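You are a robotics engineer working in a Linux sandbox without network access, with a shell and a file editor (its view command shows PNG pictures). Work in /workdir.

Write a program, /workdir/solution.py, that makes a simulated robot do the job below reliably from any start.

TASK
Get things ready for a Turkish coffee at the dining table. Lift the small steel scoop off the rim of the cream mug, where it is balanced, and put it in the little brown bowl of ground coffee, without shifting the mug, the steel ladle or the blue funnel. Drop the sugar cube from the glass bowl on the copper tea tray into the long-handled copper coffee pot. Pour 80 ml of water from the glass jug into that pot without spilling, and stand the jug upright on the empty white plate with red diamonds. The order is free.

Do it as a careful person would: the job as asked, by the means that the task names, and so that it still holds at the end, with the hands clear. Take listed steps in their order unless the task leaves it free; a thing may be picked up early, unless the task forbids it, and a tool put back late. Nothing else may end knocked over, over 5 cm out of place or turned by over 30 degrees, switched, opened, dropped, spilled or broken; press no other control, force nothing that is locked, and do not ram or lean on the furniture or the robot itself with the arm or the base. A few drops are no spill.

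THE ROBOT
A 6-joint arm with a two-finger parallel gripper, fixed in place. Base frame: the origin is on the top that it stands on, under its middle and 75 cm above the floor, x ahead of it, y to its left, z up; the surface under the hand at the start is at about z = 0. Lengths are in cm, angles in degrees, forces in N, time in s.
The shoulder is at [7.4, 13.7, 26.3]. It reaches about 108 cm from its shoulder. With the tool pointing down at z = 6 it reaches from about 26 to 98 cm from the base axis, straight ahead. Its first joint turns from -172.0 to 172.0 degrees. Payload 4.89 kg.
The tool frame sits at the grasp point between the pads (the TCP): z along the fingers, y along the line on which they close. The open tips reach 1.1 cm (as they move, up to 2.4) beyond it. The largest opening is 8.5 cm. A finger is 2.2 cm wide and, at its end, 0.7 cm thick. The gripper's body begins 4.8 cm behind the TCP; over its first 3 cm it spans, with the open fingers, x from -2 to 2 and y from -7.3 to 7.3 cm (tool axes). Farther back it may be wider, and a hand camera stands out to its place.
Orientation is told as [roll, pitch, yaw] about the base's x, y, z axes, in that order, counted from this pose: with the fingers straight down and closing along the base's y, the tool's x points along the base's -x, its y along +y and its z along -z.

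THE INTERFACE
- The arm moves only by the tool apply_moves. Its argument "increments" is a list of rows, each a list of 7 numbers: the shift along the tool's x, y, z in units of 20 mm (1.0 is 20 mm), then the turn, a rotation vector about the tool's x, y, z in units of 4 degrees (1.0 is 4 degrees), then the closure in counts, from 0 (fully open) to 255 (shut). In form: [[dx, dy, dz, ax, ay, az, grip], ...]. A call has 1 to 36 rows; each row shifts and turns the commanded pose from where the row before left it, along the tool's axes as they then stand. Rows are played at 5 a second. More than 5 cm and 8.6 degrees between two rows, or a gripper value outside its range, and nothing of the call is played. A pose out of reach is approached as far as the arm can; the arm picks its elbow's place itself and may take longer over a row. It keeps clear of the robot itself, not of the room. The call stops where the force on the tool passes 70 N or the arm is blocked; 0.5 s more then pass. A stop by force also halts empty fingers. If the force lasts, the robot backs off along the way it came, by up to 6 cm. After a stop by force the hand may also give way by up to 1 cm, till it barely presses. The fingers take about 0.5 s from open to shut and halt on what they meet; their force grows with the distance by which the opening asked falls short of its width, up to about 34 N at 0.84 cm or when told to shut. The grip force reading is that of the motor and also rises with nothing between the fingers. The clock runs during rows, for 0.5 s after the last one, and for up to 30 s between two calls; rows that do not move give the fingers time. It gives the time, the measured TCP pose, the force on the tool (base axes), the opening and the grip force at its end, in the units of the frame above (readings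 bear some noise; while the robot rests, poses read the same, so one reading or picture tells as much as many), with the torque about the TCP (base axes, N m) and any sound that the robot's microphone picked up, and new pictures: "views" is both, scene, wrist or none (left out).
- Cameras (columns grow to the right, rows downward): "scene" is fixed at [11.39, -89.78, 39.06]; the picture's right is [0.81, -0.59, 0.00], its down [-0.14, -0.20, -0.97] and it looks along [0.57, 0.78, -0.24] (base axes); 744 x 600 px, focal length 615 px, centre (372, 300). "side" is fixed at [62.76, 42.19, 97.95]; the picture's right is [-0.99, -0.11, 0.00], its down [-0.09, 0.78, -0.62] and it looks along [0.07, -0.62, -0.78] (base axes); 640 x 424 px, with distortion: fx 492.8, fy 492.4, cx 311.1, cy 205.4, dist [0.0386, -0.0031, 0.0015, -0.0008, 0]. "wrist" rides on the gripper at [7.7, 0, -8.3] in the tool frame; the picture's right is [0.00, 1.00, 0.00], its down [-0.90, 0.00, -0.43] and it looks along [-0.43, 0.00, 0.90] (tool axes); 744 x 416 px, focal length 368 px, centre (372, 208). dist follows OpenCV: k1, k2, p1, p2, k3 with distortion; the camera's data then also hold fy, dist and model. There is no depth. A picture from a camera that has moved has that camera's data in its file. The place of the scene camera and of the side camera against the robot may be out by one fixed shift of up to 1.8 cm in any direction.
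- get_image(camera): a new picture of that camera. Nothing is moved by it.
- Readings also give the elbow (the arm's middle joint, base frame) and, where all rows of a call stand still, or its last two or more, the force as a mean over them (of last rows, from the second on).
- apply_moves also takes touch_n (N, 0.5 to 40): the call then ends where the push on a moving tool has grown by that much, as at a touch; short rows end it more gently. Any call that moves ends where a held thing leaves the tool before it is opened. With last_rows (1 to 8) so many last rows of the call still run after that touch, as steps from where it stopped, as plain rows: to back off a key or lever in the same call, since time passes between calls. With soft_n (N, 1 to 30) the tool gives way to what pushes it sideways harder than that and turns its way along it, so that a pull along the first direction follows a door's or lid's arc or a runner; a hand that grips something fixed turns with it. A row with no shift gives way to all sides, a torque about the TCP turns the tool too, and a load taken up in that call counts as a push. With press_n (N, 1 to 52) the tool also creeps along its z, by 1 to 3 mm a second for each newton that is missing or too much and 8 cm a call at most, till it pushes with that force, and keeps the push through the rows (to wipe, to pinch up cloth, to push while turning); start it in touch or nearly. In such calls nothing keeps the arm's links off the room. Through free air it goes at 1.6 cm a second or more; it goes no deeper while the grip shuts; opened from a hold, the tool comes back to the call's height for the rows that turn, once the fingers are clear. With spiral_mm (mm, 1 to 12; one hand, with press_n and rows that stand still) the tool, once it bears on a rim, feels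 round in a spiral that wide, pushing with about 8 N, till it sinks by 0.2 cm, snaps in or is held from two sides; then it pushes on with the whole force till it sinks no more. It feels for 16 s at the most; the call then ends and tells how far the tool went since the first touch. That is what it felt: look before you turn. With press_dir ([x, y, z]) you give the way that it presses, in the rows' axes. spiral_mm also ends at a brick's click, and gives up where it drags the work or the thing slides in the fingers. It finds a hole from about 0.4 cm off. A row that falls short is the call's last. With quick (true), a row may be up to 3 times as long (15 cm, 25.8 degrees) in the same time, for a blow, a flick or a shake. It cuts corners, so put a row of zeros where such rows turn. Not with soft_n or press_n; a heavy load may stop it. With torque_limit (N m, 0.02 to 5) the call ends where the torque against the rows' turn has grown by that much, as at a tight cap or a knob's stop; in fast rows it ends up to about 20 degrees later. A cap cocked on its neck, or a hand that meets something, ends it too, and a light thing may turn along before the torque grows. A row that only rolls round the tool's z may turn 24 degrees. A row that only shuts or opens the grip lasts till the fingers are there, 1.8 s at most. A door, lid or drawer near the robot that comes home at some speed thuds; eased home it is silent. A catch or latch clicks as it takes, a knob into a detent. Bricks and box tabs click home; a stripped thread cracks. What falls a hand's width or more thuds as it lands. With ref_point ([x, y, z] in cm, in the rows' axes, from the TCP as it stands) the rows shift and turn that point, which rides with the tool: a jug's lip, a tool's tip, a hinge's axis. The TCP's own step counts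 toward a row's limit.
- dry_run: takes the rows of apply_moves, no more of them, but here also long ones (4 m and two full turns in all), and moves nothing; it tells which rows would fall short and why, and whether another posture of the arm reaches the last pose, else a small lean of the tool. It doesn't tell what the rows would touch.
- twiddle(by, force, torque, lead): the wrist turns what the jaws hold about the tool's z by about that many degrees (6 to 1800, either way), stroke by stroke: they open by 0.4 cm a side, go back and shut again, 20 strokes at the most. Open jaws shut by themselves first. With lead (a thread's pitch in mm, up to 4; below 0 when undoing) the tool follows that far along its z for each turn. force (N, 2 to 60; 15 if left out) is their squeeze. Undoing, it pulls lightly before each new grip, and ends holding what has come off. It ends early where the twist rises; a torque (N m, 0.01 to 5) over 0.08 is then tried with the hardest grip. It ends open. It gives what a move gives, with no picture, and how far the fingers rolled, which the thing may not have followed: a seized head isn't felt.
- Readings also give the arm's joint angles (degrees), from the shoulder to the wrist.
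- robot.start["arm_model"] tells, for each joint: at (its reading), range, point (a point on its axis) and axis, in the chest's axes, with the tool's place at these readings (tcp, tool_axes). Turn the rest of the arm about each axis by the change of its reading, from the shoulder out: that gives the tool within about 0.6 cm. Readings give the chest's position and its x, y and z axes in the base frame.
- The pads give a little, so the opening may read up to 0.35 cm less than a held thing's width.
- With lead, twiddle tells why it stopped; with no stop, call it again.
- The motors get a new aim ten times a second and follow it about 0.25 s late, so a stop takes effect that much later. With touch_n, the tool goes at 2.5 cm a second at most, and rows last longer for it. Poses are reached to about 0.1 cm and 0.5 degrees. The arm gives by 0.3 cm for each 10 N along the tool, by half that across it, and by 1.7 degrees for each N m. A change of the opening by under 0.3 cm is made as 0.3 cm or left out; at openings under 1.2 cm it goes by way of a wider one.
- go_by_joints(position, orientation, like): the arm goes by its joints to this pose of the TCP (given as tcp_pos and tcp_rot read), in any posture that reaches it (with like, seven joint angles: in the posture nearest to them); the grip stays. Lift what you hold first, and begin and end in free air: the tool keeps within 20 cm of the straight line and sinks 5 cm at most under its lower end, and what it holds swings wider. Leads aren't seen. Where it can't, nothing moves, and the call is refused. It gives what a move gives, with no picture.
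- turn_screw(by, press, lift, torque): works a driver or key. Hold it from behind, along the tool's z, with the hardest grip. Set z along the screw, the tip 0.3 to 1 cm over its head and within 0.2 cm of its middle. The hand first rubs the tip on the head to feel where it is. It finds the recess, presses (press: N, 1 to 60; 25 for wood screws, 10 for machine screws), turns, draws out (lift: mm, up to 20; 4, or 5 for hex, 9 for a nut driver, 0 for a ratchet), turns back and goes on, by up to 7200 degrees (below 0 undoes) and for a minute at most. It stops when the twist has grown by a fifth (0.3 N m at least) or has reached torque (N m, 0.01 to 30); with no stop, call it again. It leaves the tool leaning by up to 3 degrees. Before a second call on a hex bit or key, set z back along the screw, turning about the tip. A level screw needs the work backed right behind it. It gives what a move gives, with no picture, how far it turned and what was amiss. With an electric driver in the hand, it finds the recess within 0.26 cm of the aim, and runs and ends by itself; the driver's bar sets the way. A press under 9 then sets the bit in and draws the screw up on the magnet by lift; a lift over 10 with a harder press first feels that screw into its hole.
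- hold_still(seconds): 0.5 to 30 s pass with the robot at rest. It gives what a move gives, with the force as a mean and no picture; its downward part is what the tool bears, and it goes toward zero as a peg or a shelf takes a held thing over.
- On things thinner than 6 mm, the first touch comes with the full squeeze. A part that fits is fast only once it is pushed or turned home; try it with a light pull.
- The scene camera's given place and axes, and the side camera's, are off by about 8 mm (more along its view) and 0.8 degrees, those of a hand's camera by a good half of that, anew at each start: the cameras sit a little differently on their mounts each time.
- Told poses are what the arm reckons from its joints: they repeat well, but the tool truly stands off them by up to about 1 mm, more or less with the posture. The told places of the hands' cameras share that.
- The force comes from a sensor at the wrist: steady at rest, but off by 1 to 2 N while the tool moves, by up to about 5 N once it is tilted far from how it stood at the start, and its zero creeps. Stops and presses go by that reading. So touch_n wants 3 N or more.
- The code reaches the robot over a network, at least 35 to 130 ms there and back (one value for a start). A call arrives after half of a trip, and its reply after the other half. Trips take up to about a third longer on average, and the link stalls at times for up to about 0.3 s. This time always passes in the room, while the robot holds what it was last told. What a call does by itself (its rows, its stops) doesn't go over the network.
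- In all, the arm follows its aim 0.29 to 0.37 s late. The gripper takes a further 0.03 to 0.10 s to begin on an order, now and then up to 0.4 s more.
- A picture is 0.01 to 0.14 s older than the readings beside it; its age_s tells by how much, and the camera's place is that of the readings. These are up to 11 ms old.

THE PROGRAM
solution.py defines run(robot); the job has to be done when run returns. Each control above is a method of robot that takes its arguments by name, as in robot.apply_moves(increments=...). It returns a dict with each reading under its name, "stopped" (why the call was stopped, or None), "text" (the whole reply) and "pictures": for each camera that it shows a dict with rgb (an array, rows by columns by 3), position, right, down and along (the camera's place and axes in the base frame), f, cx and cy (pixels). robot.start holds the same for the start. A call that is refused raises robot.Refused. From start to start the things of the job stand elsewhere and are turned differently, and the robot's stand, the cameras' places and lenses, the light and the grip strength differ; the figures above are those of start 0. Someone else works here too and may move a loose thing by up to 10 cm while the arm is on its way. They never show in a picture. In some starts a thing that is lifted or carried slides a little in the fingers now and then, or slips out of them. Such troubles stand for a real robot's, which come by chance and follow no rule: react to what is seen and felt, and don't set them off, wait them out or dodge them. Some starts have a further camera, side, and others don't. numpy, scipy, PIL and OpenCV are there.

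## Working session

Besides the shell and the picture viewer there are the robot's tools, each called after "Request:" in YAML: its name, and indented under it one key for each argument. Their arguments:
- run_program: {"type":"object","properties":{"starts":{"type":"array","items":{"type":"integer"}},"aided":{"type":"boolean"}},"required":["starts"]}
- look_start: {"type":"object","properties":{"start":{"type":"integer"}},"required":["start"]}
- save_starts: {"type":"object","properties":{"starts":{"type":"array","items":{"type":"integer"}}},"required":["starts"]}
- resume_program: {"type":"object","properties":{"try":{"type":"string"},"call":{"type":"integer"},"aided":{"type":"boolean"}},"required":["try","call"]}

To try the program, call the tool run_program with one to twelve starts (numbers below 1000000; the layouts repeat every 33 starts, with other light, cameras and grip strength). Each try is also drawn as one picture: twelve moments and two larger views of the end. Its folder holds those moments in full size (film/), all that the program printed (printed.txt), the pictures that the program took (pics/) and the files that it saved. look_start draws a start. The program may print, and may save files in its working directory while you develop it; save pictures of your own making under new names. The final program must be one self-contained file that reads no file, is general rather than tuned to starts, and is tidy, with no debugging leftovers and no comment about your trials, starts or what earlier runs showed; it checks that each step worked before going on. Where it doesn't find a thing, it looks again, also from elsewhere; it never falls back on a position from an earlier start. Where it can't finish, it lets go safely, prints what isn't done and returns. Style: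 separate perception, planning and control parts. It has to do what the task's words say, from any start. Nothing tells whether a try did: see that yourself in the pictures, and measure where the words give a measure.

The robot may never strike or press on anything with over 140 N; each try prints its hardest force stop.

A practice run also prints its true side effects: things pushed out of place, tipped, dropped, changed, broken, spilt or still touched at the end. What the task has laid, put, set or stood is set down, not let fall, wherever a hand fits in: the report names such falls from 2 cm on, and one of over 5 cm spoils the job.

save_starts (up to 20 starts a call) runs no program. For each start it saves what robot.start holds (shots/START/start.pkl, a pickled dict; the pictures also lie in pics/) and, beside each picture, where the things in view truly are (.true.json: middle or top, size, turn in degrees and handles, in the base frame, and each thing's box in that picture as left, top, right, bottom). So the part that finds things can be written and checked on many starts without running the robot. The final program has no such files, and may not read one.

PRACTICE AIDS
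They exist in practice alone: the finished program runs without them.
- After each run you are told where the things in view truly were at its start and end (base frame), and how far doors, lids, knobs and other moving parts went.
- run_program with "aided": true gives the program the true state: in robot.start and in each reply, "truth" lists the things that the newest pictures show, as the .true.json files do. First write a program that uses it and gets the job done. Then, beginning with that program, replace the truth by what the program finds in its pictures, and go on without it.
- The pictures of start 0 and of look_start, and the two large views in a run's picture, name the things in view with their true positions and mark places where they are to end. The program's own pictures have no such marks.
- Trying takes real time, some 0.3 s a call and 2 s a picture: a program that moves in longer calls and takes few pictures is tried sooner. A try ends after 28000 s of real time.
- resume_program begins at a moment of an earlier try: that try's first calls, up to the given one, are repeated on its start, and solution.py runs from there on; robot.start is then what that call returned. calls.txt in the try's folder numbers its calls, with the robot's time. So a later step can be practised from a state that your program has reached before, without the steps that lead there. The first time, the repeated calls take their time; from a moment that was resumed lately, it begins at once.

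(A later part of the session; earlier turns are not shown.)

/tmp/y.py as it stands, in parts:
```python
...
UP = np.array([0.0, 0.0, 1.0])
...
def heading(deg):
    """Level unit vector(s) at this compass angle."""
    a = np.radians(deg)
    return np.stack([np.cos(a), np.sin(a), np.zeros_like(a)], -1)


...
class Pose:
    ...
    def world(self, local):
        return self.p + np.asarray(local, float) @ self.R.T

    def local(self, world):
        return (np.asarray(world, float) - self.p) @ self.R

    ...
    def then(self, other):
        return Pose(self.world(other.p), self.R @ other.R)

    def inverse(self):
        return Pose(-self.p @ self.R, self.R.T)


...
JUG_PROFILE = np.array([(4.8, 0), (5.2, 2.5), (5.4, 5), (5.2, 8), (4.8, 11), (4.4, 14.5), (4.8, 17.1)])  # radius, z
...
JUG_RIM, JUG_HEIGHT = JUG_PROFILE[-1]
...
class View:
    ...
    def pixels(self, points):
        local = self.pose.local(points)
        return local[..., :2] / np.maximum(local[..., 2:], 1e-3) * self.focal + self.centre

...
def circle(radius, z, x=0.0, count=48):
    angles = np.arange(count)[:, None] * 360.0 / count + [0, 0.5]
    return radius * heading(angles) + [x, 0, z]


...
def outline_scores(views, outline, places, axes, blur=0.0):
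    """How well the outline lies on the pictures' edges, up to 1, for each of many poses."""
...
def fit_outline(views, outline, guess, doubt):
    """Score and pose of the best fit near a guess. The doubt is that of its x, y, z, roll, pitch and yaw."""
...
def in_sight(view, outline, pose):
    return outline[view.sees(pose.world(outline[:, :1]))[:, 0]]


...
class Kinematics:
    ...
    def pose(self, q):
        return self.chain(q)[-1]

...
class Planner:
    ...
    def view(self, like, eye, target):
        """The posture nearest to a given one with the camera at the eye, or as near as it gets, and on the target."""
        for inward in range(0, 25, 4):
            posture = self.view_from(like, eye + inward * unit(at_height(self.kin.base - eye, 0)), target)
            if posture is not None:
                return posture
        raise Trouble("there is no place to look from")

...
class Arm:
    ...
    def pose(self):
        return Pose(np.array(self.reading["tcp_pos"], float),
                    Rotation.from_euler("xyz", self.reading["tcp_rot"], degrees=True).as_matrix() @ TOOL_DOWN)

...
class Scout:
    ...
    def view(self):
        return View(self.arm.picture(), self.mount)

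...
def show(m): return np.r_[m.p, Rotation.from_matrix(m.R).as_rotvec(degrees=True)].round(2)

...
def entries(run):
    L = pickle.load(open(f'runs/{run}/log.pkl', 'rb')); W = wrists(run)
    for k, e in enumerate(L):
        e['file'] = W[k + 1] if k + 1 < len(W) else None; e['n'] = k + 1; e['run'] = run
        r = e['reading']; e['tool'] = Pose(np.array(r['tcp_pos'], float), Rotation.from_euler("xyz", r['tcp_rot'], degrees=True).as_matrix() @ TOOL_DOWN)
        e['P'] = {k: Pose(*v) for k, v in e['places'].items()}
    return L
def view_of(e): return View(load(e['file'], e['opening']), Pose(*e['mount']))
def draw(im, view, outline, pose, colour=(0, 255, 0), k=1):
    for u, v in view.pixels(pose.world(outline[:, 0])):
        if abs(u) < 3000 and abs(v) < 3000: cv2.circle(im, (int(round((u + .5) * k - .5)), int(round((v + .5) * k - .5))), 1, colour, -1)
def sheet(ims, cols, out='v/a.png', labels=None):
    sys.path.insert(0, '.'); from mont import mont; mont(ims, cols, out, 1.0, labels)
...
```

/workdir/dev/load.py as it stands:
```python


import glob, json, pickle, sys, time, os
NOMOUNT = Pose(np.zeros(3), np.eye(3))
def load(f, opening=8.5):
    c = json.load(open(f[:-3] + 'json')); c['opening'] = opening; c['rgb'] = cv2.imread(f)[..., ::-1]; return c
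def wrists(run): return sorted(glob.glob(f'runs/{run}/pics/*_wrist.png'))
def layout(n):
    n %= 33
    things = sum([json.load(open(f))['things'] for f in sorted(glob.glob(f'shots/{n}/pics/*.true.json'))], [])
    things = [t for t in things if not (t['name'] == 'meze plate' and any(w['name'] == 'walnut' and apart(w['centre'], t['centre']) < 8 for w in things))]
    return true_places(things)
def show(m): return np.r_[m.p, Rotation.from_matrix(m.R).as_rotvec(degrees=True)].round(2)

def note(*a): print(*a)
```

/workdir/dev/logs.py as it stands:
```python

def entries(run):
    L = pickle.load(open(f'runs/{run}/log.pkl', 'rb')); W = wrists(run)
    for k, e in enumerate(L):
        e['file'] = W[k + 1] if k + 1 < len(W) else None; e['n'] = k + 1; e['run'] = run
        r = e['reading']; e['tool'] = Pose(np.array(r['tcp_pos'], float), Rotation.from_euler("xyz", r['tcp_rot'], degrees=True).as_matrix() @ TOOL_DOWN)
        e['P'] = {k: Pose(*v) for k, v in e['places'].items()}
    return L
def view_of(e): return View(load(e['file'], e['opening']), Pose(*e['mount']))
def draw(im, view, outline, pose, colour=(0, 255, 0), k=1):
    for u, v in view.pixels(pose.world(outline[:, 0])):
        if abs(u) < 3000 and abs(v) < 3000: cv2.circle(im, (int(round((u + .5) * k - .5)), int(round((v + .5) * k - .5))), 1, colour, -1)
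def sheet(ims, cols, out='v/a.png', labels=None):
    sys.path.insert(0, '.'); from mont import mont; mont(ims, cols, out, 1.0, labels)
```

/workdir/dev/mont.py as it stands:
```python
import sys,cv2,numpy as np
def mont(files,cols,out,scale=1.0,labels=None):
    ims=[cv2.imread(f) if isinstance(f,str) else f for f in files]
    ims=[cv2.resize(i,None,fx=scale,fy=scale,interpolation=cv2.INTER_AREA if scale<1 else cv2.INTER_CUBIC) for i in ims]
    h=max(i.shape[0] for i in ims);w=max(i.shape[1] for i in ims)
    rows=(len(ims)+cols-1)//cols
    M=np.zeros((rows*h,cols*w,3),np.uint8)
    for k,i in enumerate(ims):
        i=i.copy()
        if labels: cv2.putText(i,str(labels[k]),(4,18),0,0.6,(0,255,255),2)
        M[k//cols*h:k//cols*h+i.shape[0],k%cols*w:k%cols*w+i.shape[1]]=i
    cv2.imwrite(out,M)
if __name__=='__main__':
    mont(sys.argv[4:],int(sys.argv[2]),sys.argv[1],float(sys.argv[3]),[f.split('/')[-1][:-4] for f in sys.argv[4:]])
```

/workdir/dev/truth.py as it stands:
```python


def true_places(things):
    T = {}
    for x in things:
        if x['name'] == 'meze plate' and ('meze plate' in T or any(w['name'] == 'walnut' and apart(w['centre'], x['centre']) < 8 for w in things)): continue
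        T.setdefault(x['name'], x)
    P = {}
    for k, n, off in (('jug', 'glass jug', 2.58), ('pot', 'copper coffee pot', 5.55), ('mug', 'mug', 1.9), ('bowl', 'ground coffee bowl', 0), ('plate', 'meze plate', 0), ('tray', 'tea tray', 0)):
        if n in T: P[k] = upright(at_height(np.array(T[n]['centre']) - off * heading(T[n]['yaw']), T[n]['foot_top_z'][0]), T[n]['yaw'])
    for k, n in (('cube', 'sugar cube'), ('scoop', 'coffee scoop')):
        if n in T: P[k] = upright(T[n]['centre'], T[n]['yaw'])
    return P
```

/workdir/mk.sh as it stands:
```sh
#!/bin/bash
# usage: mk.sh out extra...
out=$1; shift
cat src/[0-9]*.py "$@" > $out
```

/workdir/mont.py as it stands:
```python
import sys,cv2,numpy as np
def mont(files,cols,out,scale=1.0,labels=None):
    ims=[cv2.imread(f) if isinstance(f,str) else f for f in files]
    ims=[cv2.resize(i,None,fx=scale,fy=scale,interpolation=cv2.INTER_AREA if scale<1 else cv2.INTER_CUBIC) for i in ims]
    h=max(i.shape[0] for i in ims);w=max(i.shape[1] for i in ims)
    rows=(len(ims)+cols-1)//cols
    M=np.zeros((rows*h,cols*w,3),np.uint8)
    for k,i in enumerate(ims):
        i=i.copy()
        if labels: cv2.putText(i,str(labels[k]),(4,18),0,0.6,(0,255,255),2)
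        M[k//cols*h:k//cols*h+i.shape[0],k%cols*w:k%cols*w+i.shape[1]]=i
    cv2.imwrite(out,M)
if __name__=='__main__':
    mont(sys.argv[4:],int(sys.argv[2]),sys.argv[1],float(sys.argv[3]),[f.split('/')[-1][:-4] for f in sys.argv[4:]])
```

View /workdir/v/a.png

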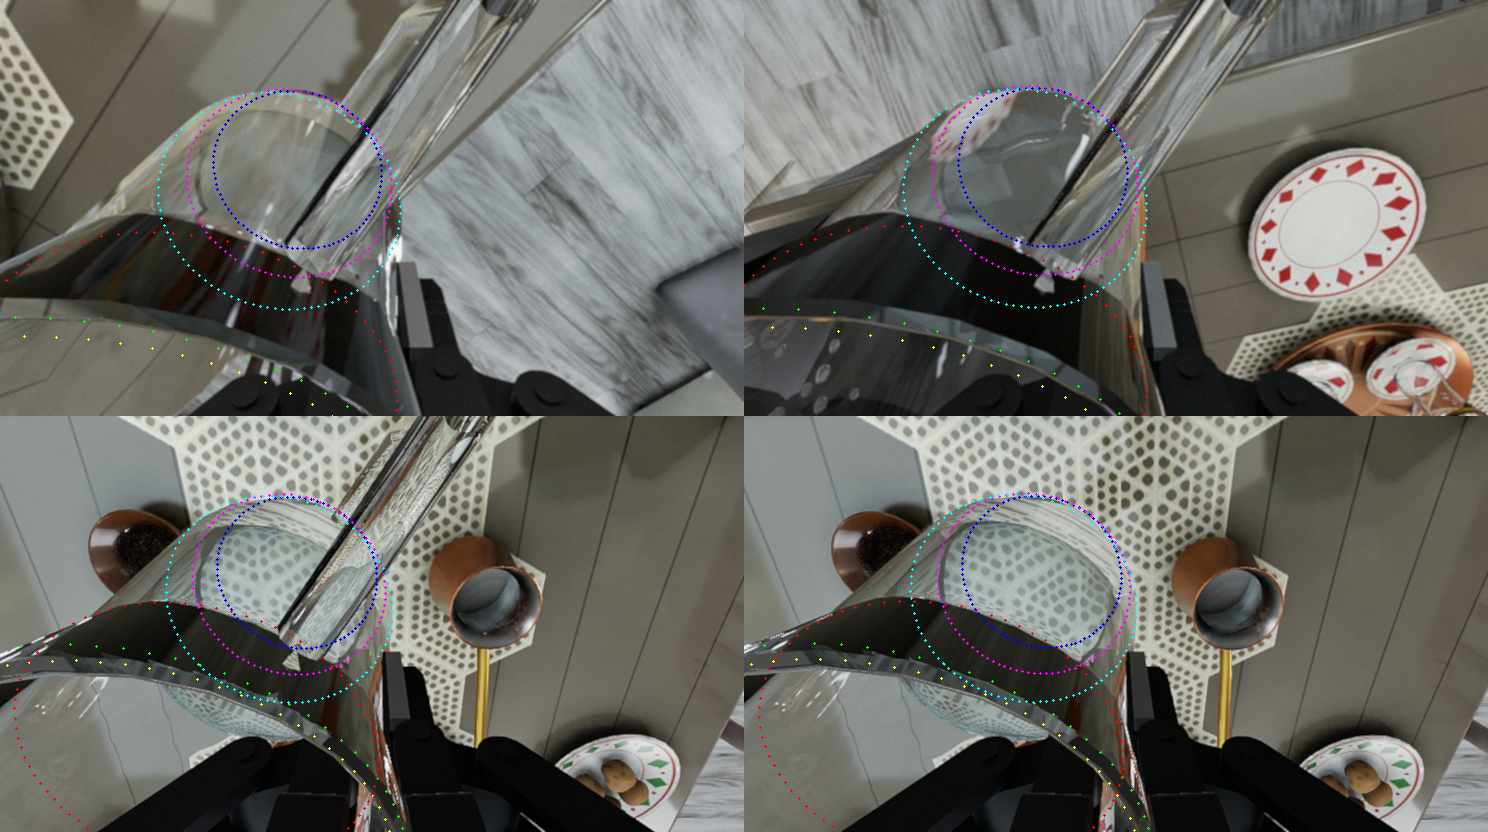

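```bash
cd /workdir; cat > /tmp/x4.py <<'E'
PINCH = Pose(np.array([4.35, 0, 12.8]), np.eye(3))
def held_outline(view, jug):
    body = np.vstack([circle(r, z, count=150) for r, z in JUG_PROFILE[:4]])
    hull = cv2.convexHull(view.pixels(jug.world(body[:, 0])).astype(np.float32), returnPoints=False).ravel()
    mouth = np.vstack([circle(r, z, count=150) for r, z in RINGS])
    mouth = mouth[np.linalg.norm(jug.world(mouth[:, 0]) - view.pose.p, axis=1) < 9.5]
    return in_sight(view, np.vstack([body[hull], mouth]), jug)
RINGS = ((4.85, JUG_HEIGHT), (4.6, JUG_HEIGHT), (4.4, 14.3))
def fit(view, jug, doubt):
    s, f = fit_outline([view], held_outline(view, jug) - PINCH.p, jug.then(PINCH), doubt)
    return s, f.then(PINCH.inverse())
ims=[]
for run,ns in (('017_start4',range(20,26)),('017_start2',range(20,26)),('017_start3',range(20,26)),('017_start27',range(20,26)),('017_start16',range(20,26))):
    L=entries(run); ref=None
    for n in ns:
        e=L[n-1]; v=view_of(e); im=cv2.imread(e['file'])
        pinch=Pose(e['hold'][1],e['hold'][2]); jug=e['tool'].then(pinch.inverse())
        t=[x for x in e['truth'] if x['name']=='glass jug'][0]; tr=e['tool'].local(t['centre'])
        t0=time.time()
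        if ref is None:
            s,f=fit(v,jug,[0.15,0.15,0.15,0.5,0.5,0]); ref=jug.inverse().then(f); tr0=tr
            print(run,'ref',round(s,2),show(PINCH.inverse().then(ref).then(PINCH)))
        else:
            jug=jug.then(ref); out=held_outline(v,jug)
            places=jug.world(np.arange(-0.4,5,0.05)[:,None]*-UP)
            sc=outline_scores([v],out,places,np.tile(jug.R,(len(places),1,1)),3.0)
            s,f=fit(v,Pose(places[sc.argmax()],jug.R),[0.03,0.1,0.1,0.7,1.5,0])
            d=jug.inverse().then(f); c=2.58*heading(e['hold'][3])+8.5*UP
            print('  ',n,round(s,2),'scan',round(-0.4+0.05*sc.argmax(),2),round(sc.max(),2),show(PINCH.inverse().then(d).then(PINCH)),'centre moved',(e['tool'].local(f.world(c))-e['tool'].local(jug.world(c))).round(2),'true',(tr-tr0).round(2),round(time.time()-t0,2))
        draw(im,v,held_outline(v,f),f); 
        if n in (20,25): ims.append(im)
sheet(ims[:4]+ims[-2:],2)
E
./mk.sh /tmp/y.py dev/truth.py dev/load.py dev/logs.py /tmp/x4.py && python3 /tmp/y.py
```

```text
017_start4 ref 0.25 [ 0.21  0.24  0.12 -1.2   1.25  0.01]
   21 0.24 scan -0.05 0.09 [ 0.05 -0.02  0.09  0.01 -0.88  0.  ] centre moved [-0.02  0.12 -0.05] true [-0.11  0.03 -0.03] 0.18
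   22 0.22 scan 0.0 0.1 [ 0.07  0.04  0.11 -0.3   0.15  0.  ] centre moved [ 0.02  0.06 -0.1 ] true [-0.11 -0.04 -0.  ] 0.26
   23 0.22 scan -0.05 0.09 [-0.04 -0.02  0.11 -0.61  0.51  0.  ] centre moved [-0.06 -0.07 -0.12] true [-0.12 -0.06 -0.02] 0.26
   24 0.23 scan -0.15 0.07 [ 0.02 -0.05  0.16 -0.37 -0.16 -0.  ] centre moved [-0.08  0.04 -0.14] true [-0.05  0.12 -0.01] 0.29
   25 0.25 scan -0.15 0.12 [-0.03 -0.05  0.14 -0.55  0.3   0.  ] centre moved [-0.09 -0.05 -0.14] true [-0.1   0.17 -0.03] 0.29
017_start2 ref 0.29 [ 0.08  0.16  0.38 -1.08  0.93  0.01]
   21 0.28 scan 0.2 0.13 [ 0.05 -0.13 -0.41  0.74 -0.97  0.01] centre moved [-0.09  0.11  0.48] true [-0.05  0.01  0.5 ] 0.18
   22 0.27 scan 0.4 0.12 [-0.04 -0.19 -0.83  1.28 -0.85  0.01] centre moved [-0.11 -0.    0.92] true [0.08 0.03 0.78] 0.19
   23 0.22 scan 2.6 0.1 [ 0.03 -0.04 -2.92  0.3   1.66 -0.  ] centre moved [-0.07 -0.19  2.85] true [0.14 0.19 1.27] 0.22
   24 0.23 scan 3.0 0.11 [-0.12 -0.2  -3.55  1.11 -1.64  0.02] centre moved [-0.18 -0.12  3.66] true [0.09 0.07 1.32] 0.2
   25 0.29 scan 1.05 0.12 [-0.03 -0.21 -1.   -1.85  0.66  0.01] centre moved [-0.36 -0.11  0.89] true [0.25 0.14 1.81] 0.2
017_start3 ref 0.26 [-0.32 -0.18 -0.2  -1.37  1.4   0.02]
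   21 0.22 scan 1.75 0.06 [-0.14 -0.02 -1.98  0.62  0.36 -0.  ] centre moved [-0.02 -0.25  1.93] true [-0.01 -0.11 -0.05] 0.25
   22 0.2 scan 1.75 0.06 [-0.1   0.   -1.86  0.46  0.44 -0.  ] centre moved [-0.01 -0.21  1.82] true [-0.01 -0.05 -0.03] 0.19
   23 0.25 scan 2.9 0.07 [ 0.01 -0.01 -2.57  0.53  0.19 -0.  ] centre moved [-0.03 -0.11  2.54] true [ 0.   -0.01  0.59] 0.19
   24 0.25 scan 3.6 0.07 [ 0.2  -0.09 -3.64  1.14  1.94 -0.02] centre moved [-0.09 -0.08  3.5 ] true [0.05 0.06 1.13] 0.15
   25 0.25 scan 3.55 0.09 [ 0.04 -0.06 -3.64  0.77  1.09 -0.01] centre moved [-0.09 -0.19  3.55] true [0.04 0.05 1.16] 0.19
017_start27 ref 0.29 [ 0.15 -0.09  0.06  0.06  0.71 -0.  ]
   21 0.24 scan -0.05 0.11 [-0.16 -0.21 -0.18 -0.39 -0.66 -0.  ] centre moved [-0.24 -0.12  0.23] true [0.08 0.03 0.01] 0.31
   22 0.24 scan -0.1 0.11 [-0.01 -0.12  0.2  -1.65  0.44  0.01] centre moved [-0.25 -0.03 -0.17] true [ 0.05  0.05 -0.05] 0.21
   23 0.26 scan -0.05 0.1 [-0.06 -0.05 -0.04 -0.11 -0.01 -0.  ] centre moved [-0.06 -0.06  0.04] true [ 0.02  0.   -0.03] 0.21
   24 0.26 scan -0.05 0.11 [-0.04 -0.06 -0.02 -0.15 -0.24 -0.  ] centre moved [-0.07 -0.03  0.03] true [-0.04  0.05  0.02] 0.29
   25 0.26 scan -0.1 0.11 [ 0.01 -0.02  0.11 -0.34  0.01  0.  ] centre moved [-0.04  0.02 -0.09] true [-0.02  0.07 -0.02] 0.28
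017_start16 ref 0.31 [ 0.28  0.1   0.09 -0.19  1.18  0.  ]
   21 0.29 scan 0.6 0.12 [-0.08 -0.1  -0.98  1.48 -1.69  0.02] centre moved [0.   0.   1.12] true [0.11 0.11 0.63] 0.32
   22 0.24 scan 2.5 0.12 [ 0.04 -0.05 -2.85  0.25  1.12 -0.  ] centre moved [-0.04 -0.15  2.8 ] true [0.09 0.14 0.62] 0.38
   23 0.25 scan 3.15 0.1 [ 0.09 -0.03 -3.07  1.63 -0.38  0.01] centre moved [ 0.09 -0.    3.15] true [0.24 0.09 0.89] 0.31
   24 0.25 scan 3.9 0.07 [-0.01 -0.06 -3.72  0.21 -6.73  0.01] centre moved [-0.06  0.36  4.04] true [0.45 0.74 2.29] 0.33
   25 0.27 scan 4.45 0.07 [-0.17 -0.12 -4.61 -0.87 -7.44 -0.06] centre moved [-0.2   0.22  4.92] true [0.17 1.07 3.11] 0.28
```

View /workdir/v/a.png

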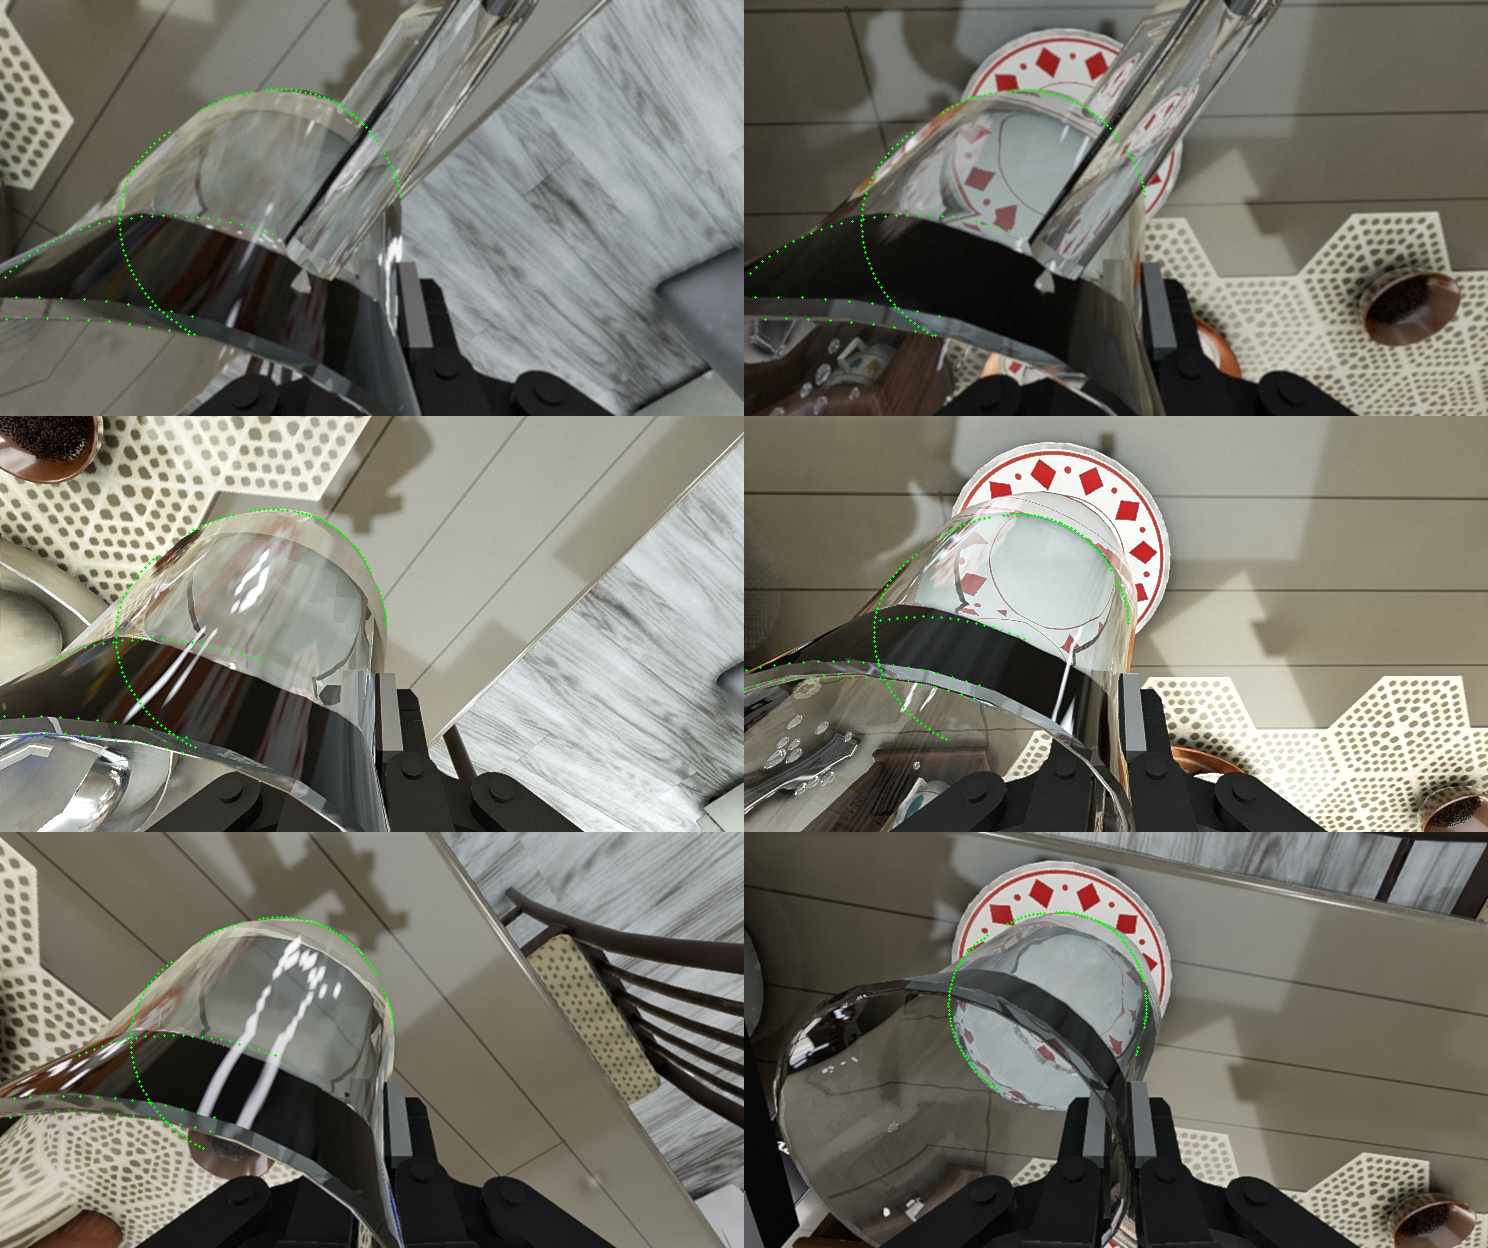

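```bash
cd /workdir; cat > /tmp/x4.py <<'E'
import copy
PINCH = Pose(np.array([4.35, 0, 12.8]), np.eye(3))
def bare(view):
    v = copy.copy(view); v.clear = np.ones_like(view.clear)
    slope = (cv2.Sobel(v.logs, cv2.CV_32F, 1, 0) + 1j * cv2.Sobel(v.logs, cv2.CV_32F, 0, 1)) / 8
    edges = (slope ** 2).sum(2) / (cv2.dilate((np.abs(slope) ** 2).sum(2), np.ones((3, 3))) + 0.004)
    v.edges = np.dstack([edges.real, edges.imag]); return v
def rim(view, jug):
    mouth = np.vstack([circle(r, z, count=240) for r, z in RINGS])
    return in_sight(view, mouth, jug)
RINGS = ((4.85, JUG_HEIGHT), (4.62, JUG_HEIGHT))
def fit(view, jug, doubt):
    s, f = fit_outline([view], rim(view, jug) - PINCH.p, jug.then(PINCH), doubt)
    return s, f.then(PINCH.inverse())
ims=[]
for run,ns in (('017_start4',range(20,26)),('017_start2',range(20,26)),('017_start3',range(20,26)),('017_start27',range(20,26)),('017_start16',range(20,26)),('017_start13',range(86,91))):
    L=entries(run); ref=None
    for n in ns:
        e=L[n-1]; v=bare(view_of(e)); im=cv2.imread(e['file'])
        pinch=Pose(e['hold'][1],e['hold'][2]); jug=e['tool'].then(pinch.inverse())
        t=[x for x in e['truth'] if x['name']=='glass jug'][0]; tr=e['tool'].local(t['centre'])
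        t0=time.time()
        if ref is None:
            s,f=fit(v,jug,[0.15,0.15,0.15,0,0,0]); ref=jug.inverse().then(f); tr0=tr
            print(run,'ref',round(s,2),show(PINCH.inverse().then(ref).then(PINCH)), tr.round(2))
        else:
            jug=jug.then(ref); S=np.arange(-0.4,4.5,0.04)
            places=jug.world(S[:,None]*-UP)
            sc=np.array([outline_scores([v],rim(v,Pose(p,jug.R)),p[None],jug.R[None],0)[0] for p in places])
            k=sc.argmax(); second=sc[np.abs(S-S[k])>0.4].max()
            s,f=fit(v,Pose(places[k],jug.R),[0.08,0.08,0.1,0,0,0])
            d=jug.inverse().then(f); c=2.58*heading(e['hold'][3])+8.5*UP
            print('  ',n,round(s,2),'scan',round(S[k],2),round(sc.max(),2),round(second,2),show(PINCH.inverse().then(d).then(PINCH))[:3],'true',(tr-tr0).round(2),round(time.time()-t0,2))
        draw(im,v,rim(v,f),f); 
        if n in (20,25): ims.append(im)
sheet(ims[:4]+ims[-2:],2)
E
./mk.sh /tmp/y.py dev/truth.py dev/load.py dev/logs.py /tmp/x4.py && python3 /tmp/y.py
```

```text
017_start4 ref 0.49 [0.27 0.28 0.03 0.   0.   0.  ] [ 2.07 -3.02  4.35]
   21 0.44 scan -0.08 0.37 0.08 [-0.16 -0.08 -0.04] true [-0.11  0.03 -0.03] 0.29
   22 0.42 scan -0.04 0.34 0.06 [-0.11 -0.1  -0.1 ] true [-0.11 -0.04 -0.  ] 0.3
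   23 0.43 scan -0.08 0.38 0.06 [-0.15 -0.1  -0.06] true [-0.12 -0.06 -0.02] 0.31
   24 0.43 scan -0.12 0.36 0.11 [-0.25 -0.36 -0.29] true [-0.05  0.12 -0.01] 0.32
   25 0.42 scan -0.12 0.36 0.08 [-0.08 -0.07  0.04] true [-0.1   0.17 -0.03] 0.35
017_start2 ref 0.42 [0.23 0.24 0.38 0.   0.   0.  ] [-2.24 -2.89  4.06]
   21 0.46 scan 0.2 0.32 0.09 [-0.17 -0.19 -0.42] true [-0.05  0.01  0.5 ] 0.29
   22 0.51 scan 0.4 0.3 0.08 [-0.19 -0.25 -0.73] true [0.08 0.03 0.78] 0.3
   23 0.5 scan 0.72 0.28 0.09 [-0.21 -0.27 -1.11] true [0.14 0.19 1.27] 0.4
   24 0.42 scan 0.72 0.26 0.05 [-0.16 -0.22 -1.05] true [0.09 0.07 1.32] 0.39
   25 0.48 scan 1.0 0.28 0.07 [-0.18 -0.2  -1.33] true [0.25 0.14 1.81] 0.42
017_start3 ref 0.52 [0.15 0.12 0.13 0.   0.   0.  ] [ 2.02 -2.87  4.21]
   21 0.48 scan -0.28 0.23 0.09 [ 0.07 -0.17  0.11] true [-0.01 -0.11 -0.05] 0.34
   22 0.46 scan -0.28 0.23 0.08 [ 0.07 -0.17  0.1 ] true [-0.01 -0.05 -0.03] 0.32
   23 0.43 scan 0.36 0.28 0.16 [ 0.06 -0.15 -0.49] true [ 0.   -0.01  0.59] 0.41
   24 0.38 scan 1.04 0.21 0.17 [ 0.1  -0.19 -1.08] true [0.05 0.06 1.13] 0.45
   25 0.4 scan 0.96 0.21 0.19 [ 0.03 -0.25 -1.18] true [0.04 0.05 1.16] 0.48
017_start27 ref 0.43 [0.26 0.04 0.29 0.   0.   0.  ] [ 1.86 -3.01  4.13]
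   21 0.42 scan -0.04 0.31 0.14 [-0.05 -0.03 -0.  ] true [0.08 0.03 0.01] 0.34
   22 0.44 scan -0.08 0.3 0.12 [-0.13 -0.2  -0.22] true [ 0.05  0.05 -0.05] 0.32
   23 0.44 scan -0.04 0.35 0.12 [-0.07 -0.16 -0.18] true [ 0.02  0.   -0.03] 0.33
   24 0.43 scan -0.08 0.32 0.13 [-0.05 -0.06 -0.03] true [-0.04  0.05  0.02] 0.33
   25 0.46 scan -0.08 0.34 0.14 [-0.06 -0.15 -0.14] true [-0.02  0.07 -0.02] 0.34
017_start16 ref 0.44 [0.28 0.15 0.12 0.   0.   0.  ] [-2.18 -2.91  4.31]
   21 0.43 scan 0.56 0.4 0.13 [-0.02 -0.02 -0.61] true [0.11 0.11 0.63] 0.35
   22 0.43 scan 0.56 0.4 0.13 [ 0.03  0.02 -0.53] true [0.09 0.14 0.62] 0.35
   23 0.41 scan 0.68 0.36 0.11 [ 0.02  0.01 -0.64] true [0.24 0.09 0.89] 0.36
   24 0.23 scan 0.84 0.13 0.11 [-0.23 -0.05 -1.15] true [0.45 0.74 2.29] 0.36
   25 0.25 scan 3.8 0.16 0.11 [-0.31  0.13 -3.94] true [0.17 1.07 3.11] 0.91
017_start13 ref 0.47 [0.36 0.22 0.51 0.   0.   0.  ] [ 2.13 -3.03  3.85]
   87 0.43 scan 0.64 0.33 0.11 [-0.04 -0.13 -0.84] true [-0.05  0.2   0.72] 0.37
   88 0.43 scan 0.64 0.37 0.11 [-0.04 -0.11 -0.8 ] true [-0.03  0.12  0.72] 0.44
   89 0.38 scan 0.88 0.37 0.13 [-0.05 -0.1  -1.07] true [-0.04  0.21  0.99] 0.37
   90 0.4 scan 1.36 0.3 0.16 [-0.13 -0.   -1.48] true [0.02 0.22 1.45] 0.4
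```

View /workdir/v/a.png

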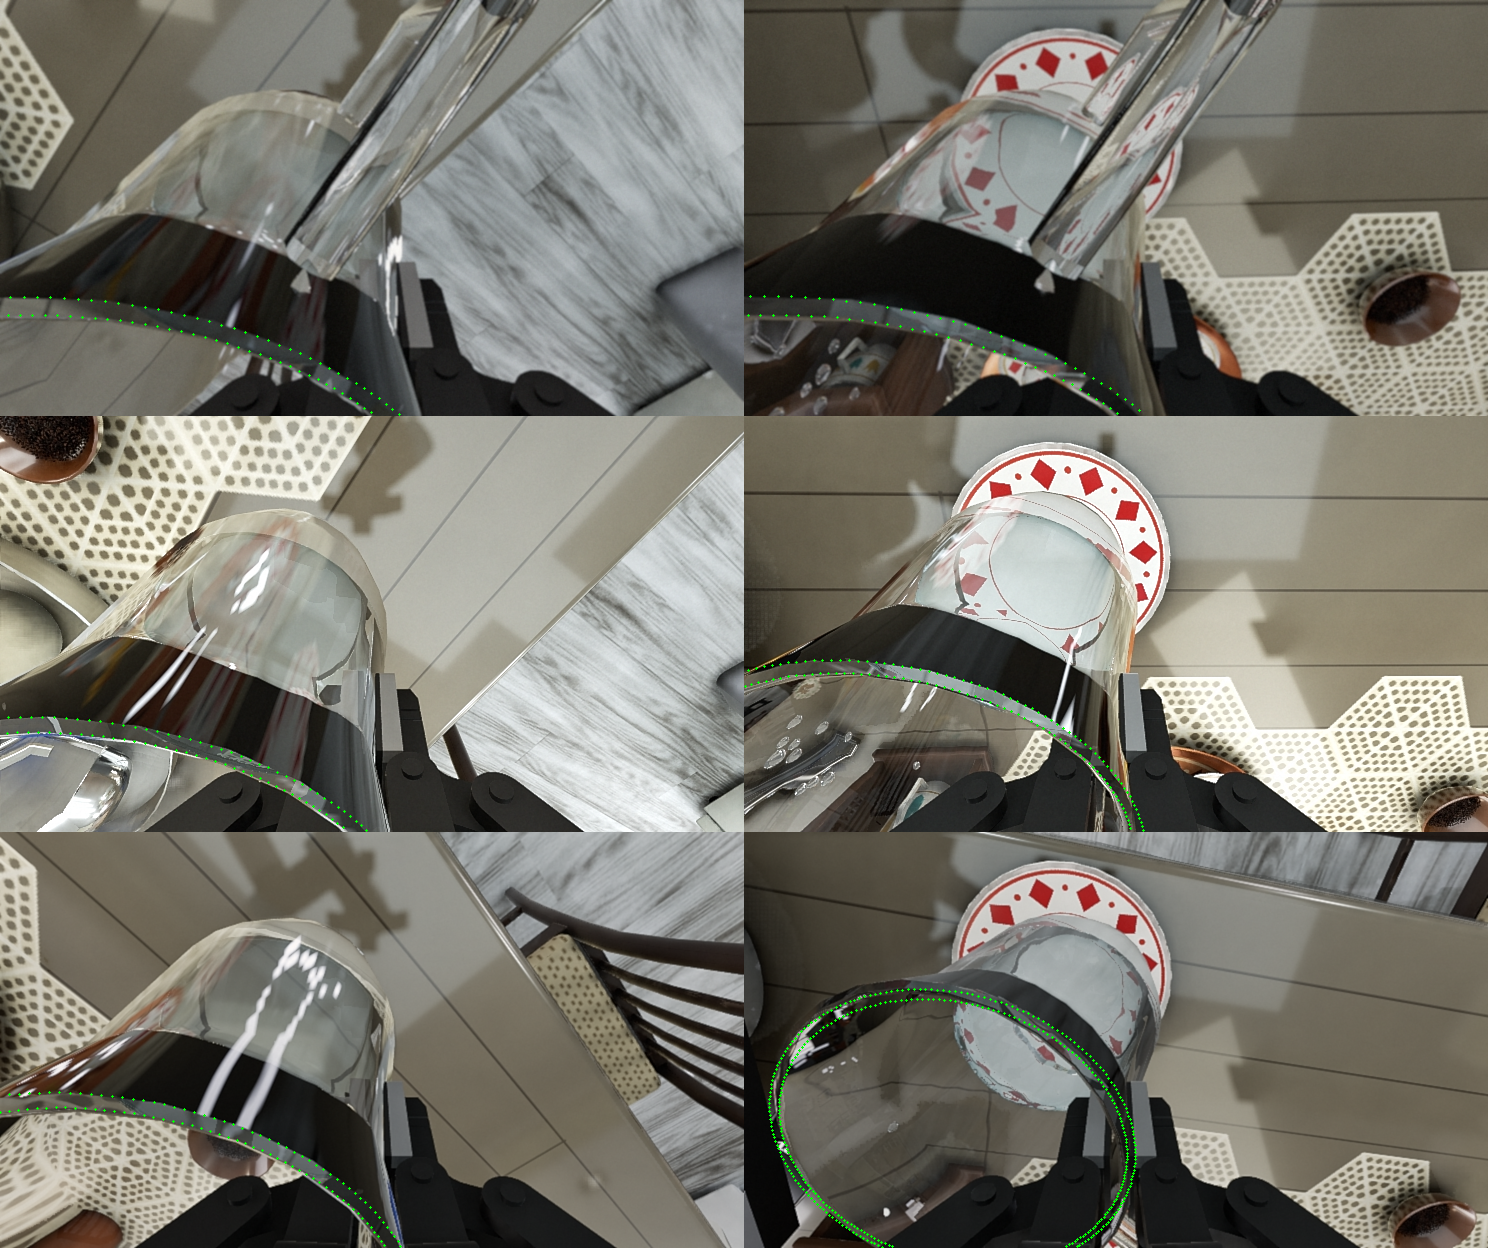

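```bash
cd /workdir; cat > /tmp/x4.py <<'E'
for s in (2,3,4,13,16,27,29):
    L=entries(f'017_start{s}')
    print(s,[(e['n'],e['reading']['tcp_pos'][2],e['reading']['tcp_rot'][:2]) for e in L if e['tag'].endswith('take_jug/hover')], [(e['n'],e['reading']['tcp_pos'][2]) for e in L if e['tag'].endswith('take_jug')])
    print('   cube hover',[(e['n'],e['reading']['tcp_pos'][2],round(e['P']['cube'].p[2]+8.6,2)) for e in L if e['tag'].endswith('drop_cube/hover') and not e['hold']])
E
./mk.sh /tmp/y.py dev/truth.py dev/load.py dev/logs.py /tmp/x4.py && python3 /tmp/y.py; grep -n -E "TROUBLE|found|MOVED" runs/017_start13/notes.txt | cut -c1-160 | head -30; cat runs/017_start13/printed.txt | head -20
```

```text
2 [(19, 21.77, [0.9, 0.0])] [(20, 21.71)]
   cube hover [(32, 10.53, np.float64(10.5))]
3 [(19, 21.81, [0.9, 0.0])] [(20, 21.76)]
   cube hover [(32, 10.5, np.float64(10.56))]
4 [(19, 21.91, [1.0, 0.2])] [(20, 21.91)]
   cube hover [(32, 10.76, np.float64(10.62))]
13 [(85, 21.45, [0.7, -0.1]), (101, 21.81, [0.9, 0.4]), (108, 21.16, [0.3, -0.4]), (115, 21.04, [0.1, -0.4])] [(86, 21.4), (102, 21.76), (109, 21.07), (116, 21.01)]
   cube hover [(123, 10.09, np.float64(10.6))]
16 [(19, 21.96, [1.1, 0.0]), (31, 21.02, [1.7, 0.0]), (38, 21.45, [1.1, 0.3])] [(20, 21.87), (32, 20.91), (39, 21.44)]
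   cube hover [(48, 10.02, np.float64(10.57))]
27 [(19, 21.78, [1.1, -0.1]), (31, 21.8, [1.0, -0.1]), (43, 21.72, [1.0, -0.3]), (55, 21.72, [1.1, -0.2])] [(20, 21.7), (32, 21.76), (44, 21.72), (56, 21.66)]
   cube hover [(68, 10.55, np.float64(10.63))]
29 [(19, 21.8, [1.0, -20.1]), (24, 21.84, [1.2, -20.3]), (29, 21.91, [1.1, -20.2]), (34, 21.9, [1.2, -19.9]), (40, 21.9, [-0.9, -20.2]), (46, 21.92, [0.9, -19.9]), (52, 21.98, [0.8, 20.0]), (58, 21.93, [0.9, -19.9])] []
   cube hover [(65, 10.87, np.float64(10.77))]
32:150 TROUBLE the arm fell short of its aim [21.45, 19.13, 28.69] 8.53 [0.1, 0.7, -1.1]
67:317 TROUBLE the scoop is nowhere to be seen [101.88, -25.37, 20.55] 8.53 [-0.1, 1.8, -0.8]
79:372 found scoop [101.02 -24.33  10.8 ] 90 err [ 0.02 -0.03  0.9 ] 0
81:382 found bowl [ 81.73 -21.77   0.  ] 0 err [0.13 0.03 0.  ] 4
84:393 found pot [ 77.11 -42.98   0.  ] 179 err [0.06 0.02 0.  ] -1
86:399 found tray [ 46.81 -32.02   0.  ] 0 err [-0.19 -0.02  0.  ] 0
88:404 found plate [33.99 -6.68  0.  ] 0 err [0.09 0.02 0.  ] 2
92:416 found jug [83.81  0.73  0.  ] 33 err [0.08 0.04 0.  ] 0
108:477 TROUBLE the arm fell short of its aim [22.16, 13.11, 27.05] 0.44 [60.6, -11.6, 16.0]
111:503 MOVED glass jug ([20.8, 16.3, 21.7], 489.5) -> [55.8, 11.3, 8.5] tcp [31.79, -10.38, 23.48]
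113:503 found plate [33.94 -6.72  0.  ] 0 err [ 0.04 -0.02  0.  ] 2
123:537 found jug [53.56 10.23  0.  ] 27 err [0.06 0.1  0.  ] 0
129:557 TROUBLE stopped in row 22: the force on the tool passed its limit at 80 N (the readings are from after the stop); the commanded pose is now the measured
132:605 MOVED glass jug ([21.7, 16.2, 23.1], 563.0) -> [55.6, 11.4, 8.5] tcp [31.86, -10.5, 23.3]
134:605 found plate [33.95 -6.68  0.  ] 0 err [0.05 0.02 0.  ] 2
138:616 found jug [53.41 10.22  0.  ] 28 err [0.09 0.03 0.  ] 0
144:635 TROUBLE stopped in row 22: the force on the tool passed its limit at 79 N (the readings are from after the stop); the commanded pose is now the measured
147:684 MOVED glass jug ([21.6, 16.1, 23.5], 641.2) -> [55.4, 11.5, 8.5] tcp [31.86, -10.42, 23.2]
149:684 found plate [33.92 -6.71  0.  ] 0 err [ 0.02 -0.01  0.  ] 2
153:695 found jug [53.2  10.24  0.  ] 29 err [ 0.06 -0.01  0.  ] 0
159:714 TROUBLE stopped in row 22: the force on the tool passed its limit at 79 N (the readings are from after the stop); the commanded pose is now the measured
162:766 MOVED glass jug ([21.6, 16.1, 23.5], 720.6) -> [54.9, 11.6, 8.5] tcp [72.8, -42.72, 19.67]
165:769 found pot [ 77.07 -42.98   0.  ] 179 err [0.02 0.02 0.  ] -1
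169:784 found cube [ 46.15 -39.4    2.  ] 4 err [0.05 0.   0.5 ] 0
178:819 found bowl [ 81.7  -21.77   0.  ] 0 err [0.1  0.03 0.  ] 4
181:827 found scoop [100.98 -24.32  10.76] 90 err [-0.02 -0.02  0.86] 0
Trouble: the arm fell short of its aim
Trouble: the scoop is nowhere to be seen
Trouble: the arm fell short of its aim
Trouble: the arm fell short of its aim
Trouble: stopped in row 22: the force on the tool passed its limit at 80 N (the readings are from after the stop); the commanded pose is now the measured one
Trouble: stopped in row 22: the force on the tool passed its limit at 79 N (the readings are from after the stop); the commanded pose is now the measured one
Trouble: stopped in row 22: the force on the tool passed its limit at 79 N (the readings are from after the stop); the commanded pose is now the measured one
Not done: stand the jug on the plate (stopped in row 22: the force on the tool passed its limit at 79 N (the readings are from after the stop); the commanded pose is now the measured one)
```

```bash
cd /workdir; ls runs/017_start13/pics/*scene.png; ls runs/017_start13/film; python3 - <<'E'
import glob,sys
sys.path.insert(0,'.')
from mont import mont
s=sorted(glob.glob('runs/017_start13/pics/*_scene.png'))
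f=sorted(glob.glob('runs/017_start13/film/*'))
mont([s[3],f[7]],2,'v/a.png',1.0)
w=sorted(glob.glob('runs/017_start13/pics/*_wrist.png'))
mont([w[i] for i in range(1,17)],4,'v/b.png',0.55,list(range(1,17)))
w=sorted(glob.glob('runs/017_start7/pics/*_wrist.png'))
mont([w[i] for i in range(1,6)],3,'v/c.png',0.7,list(range(1,17)))
E
```

```text
runs/017_start13/pics/000_scene.png
runs/017_start13/pics/083_scene.png
runs/017_start13/pics/165_scene.png
runs/017_start13/pics/237_scene.png
runs/017_start13/pics/274_scene.png
runs/017_start13/pics/323_scene.png
runs/017_start13/pics/373_scene.png
00_0s.png
01_51s.png
02_79s.png
03_124s.png
04_176s.png
05_232s.png
06_319s.png
07_404s.png
08_546s.png
09_714s.png
10_759s.png
11_881s.png
```

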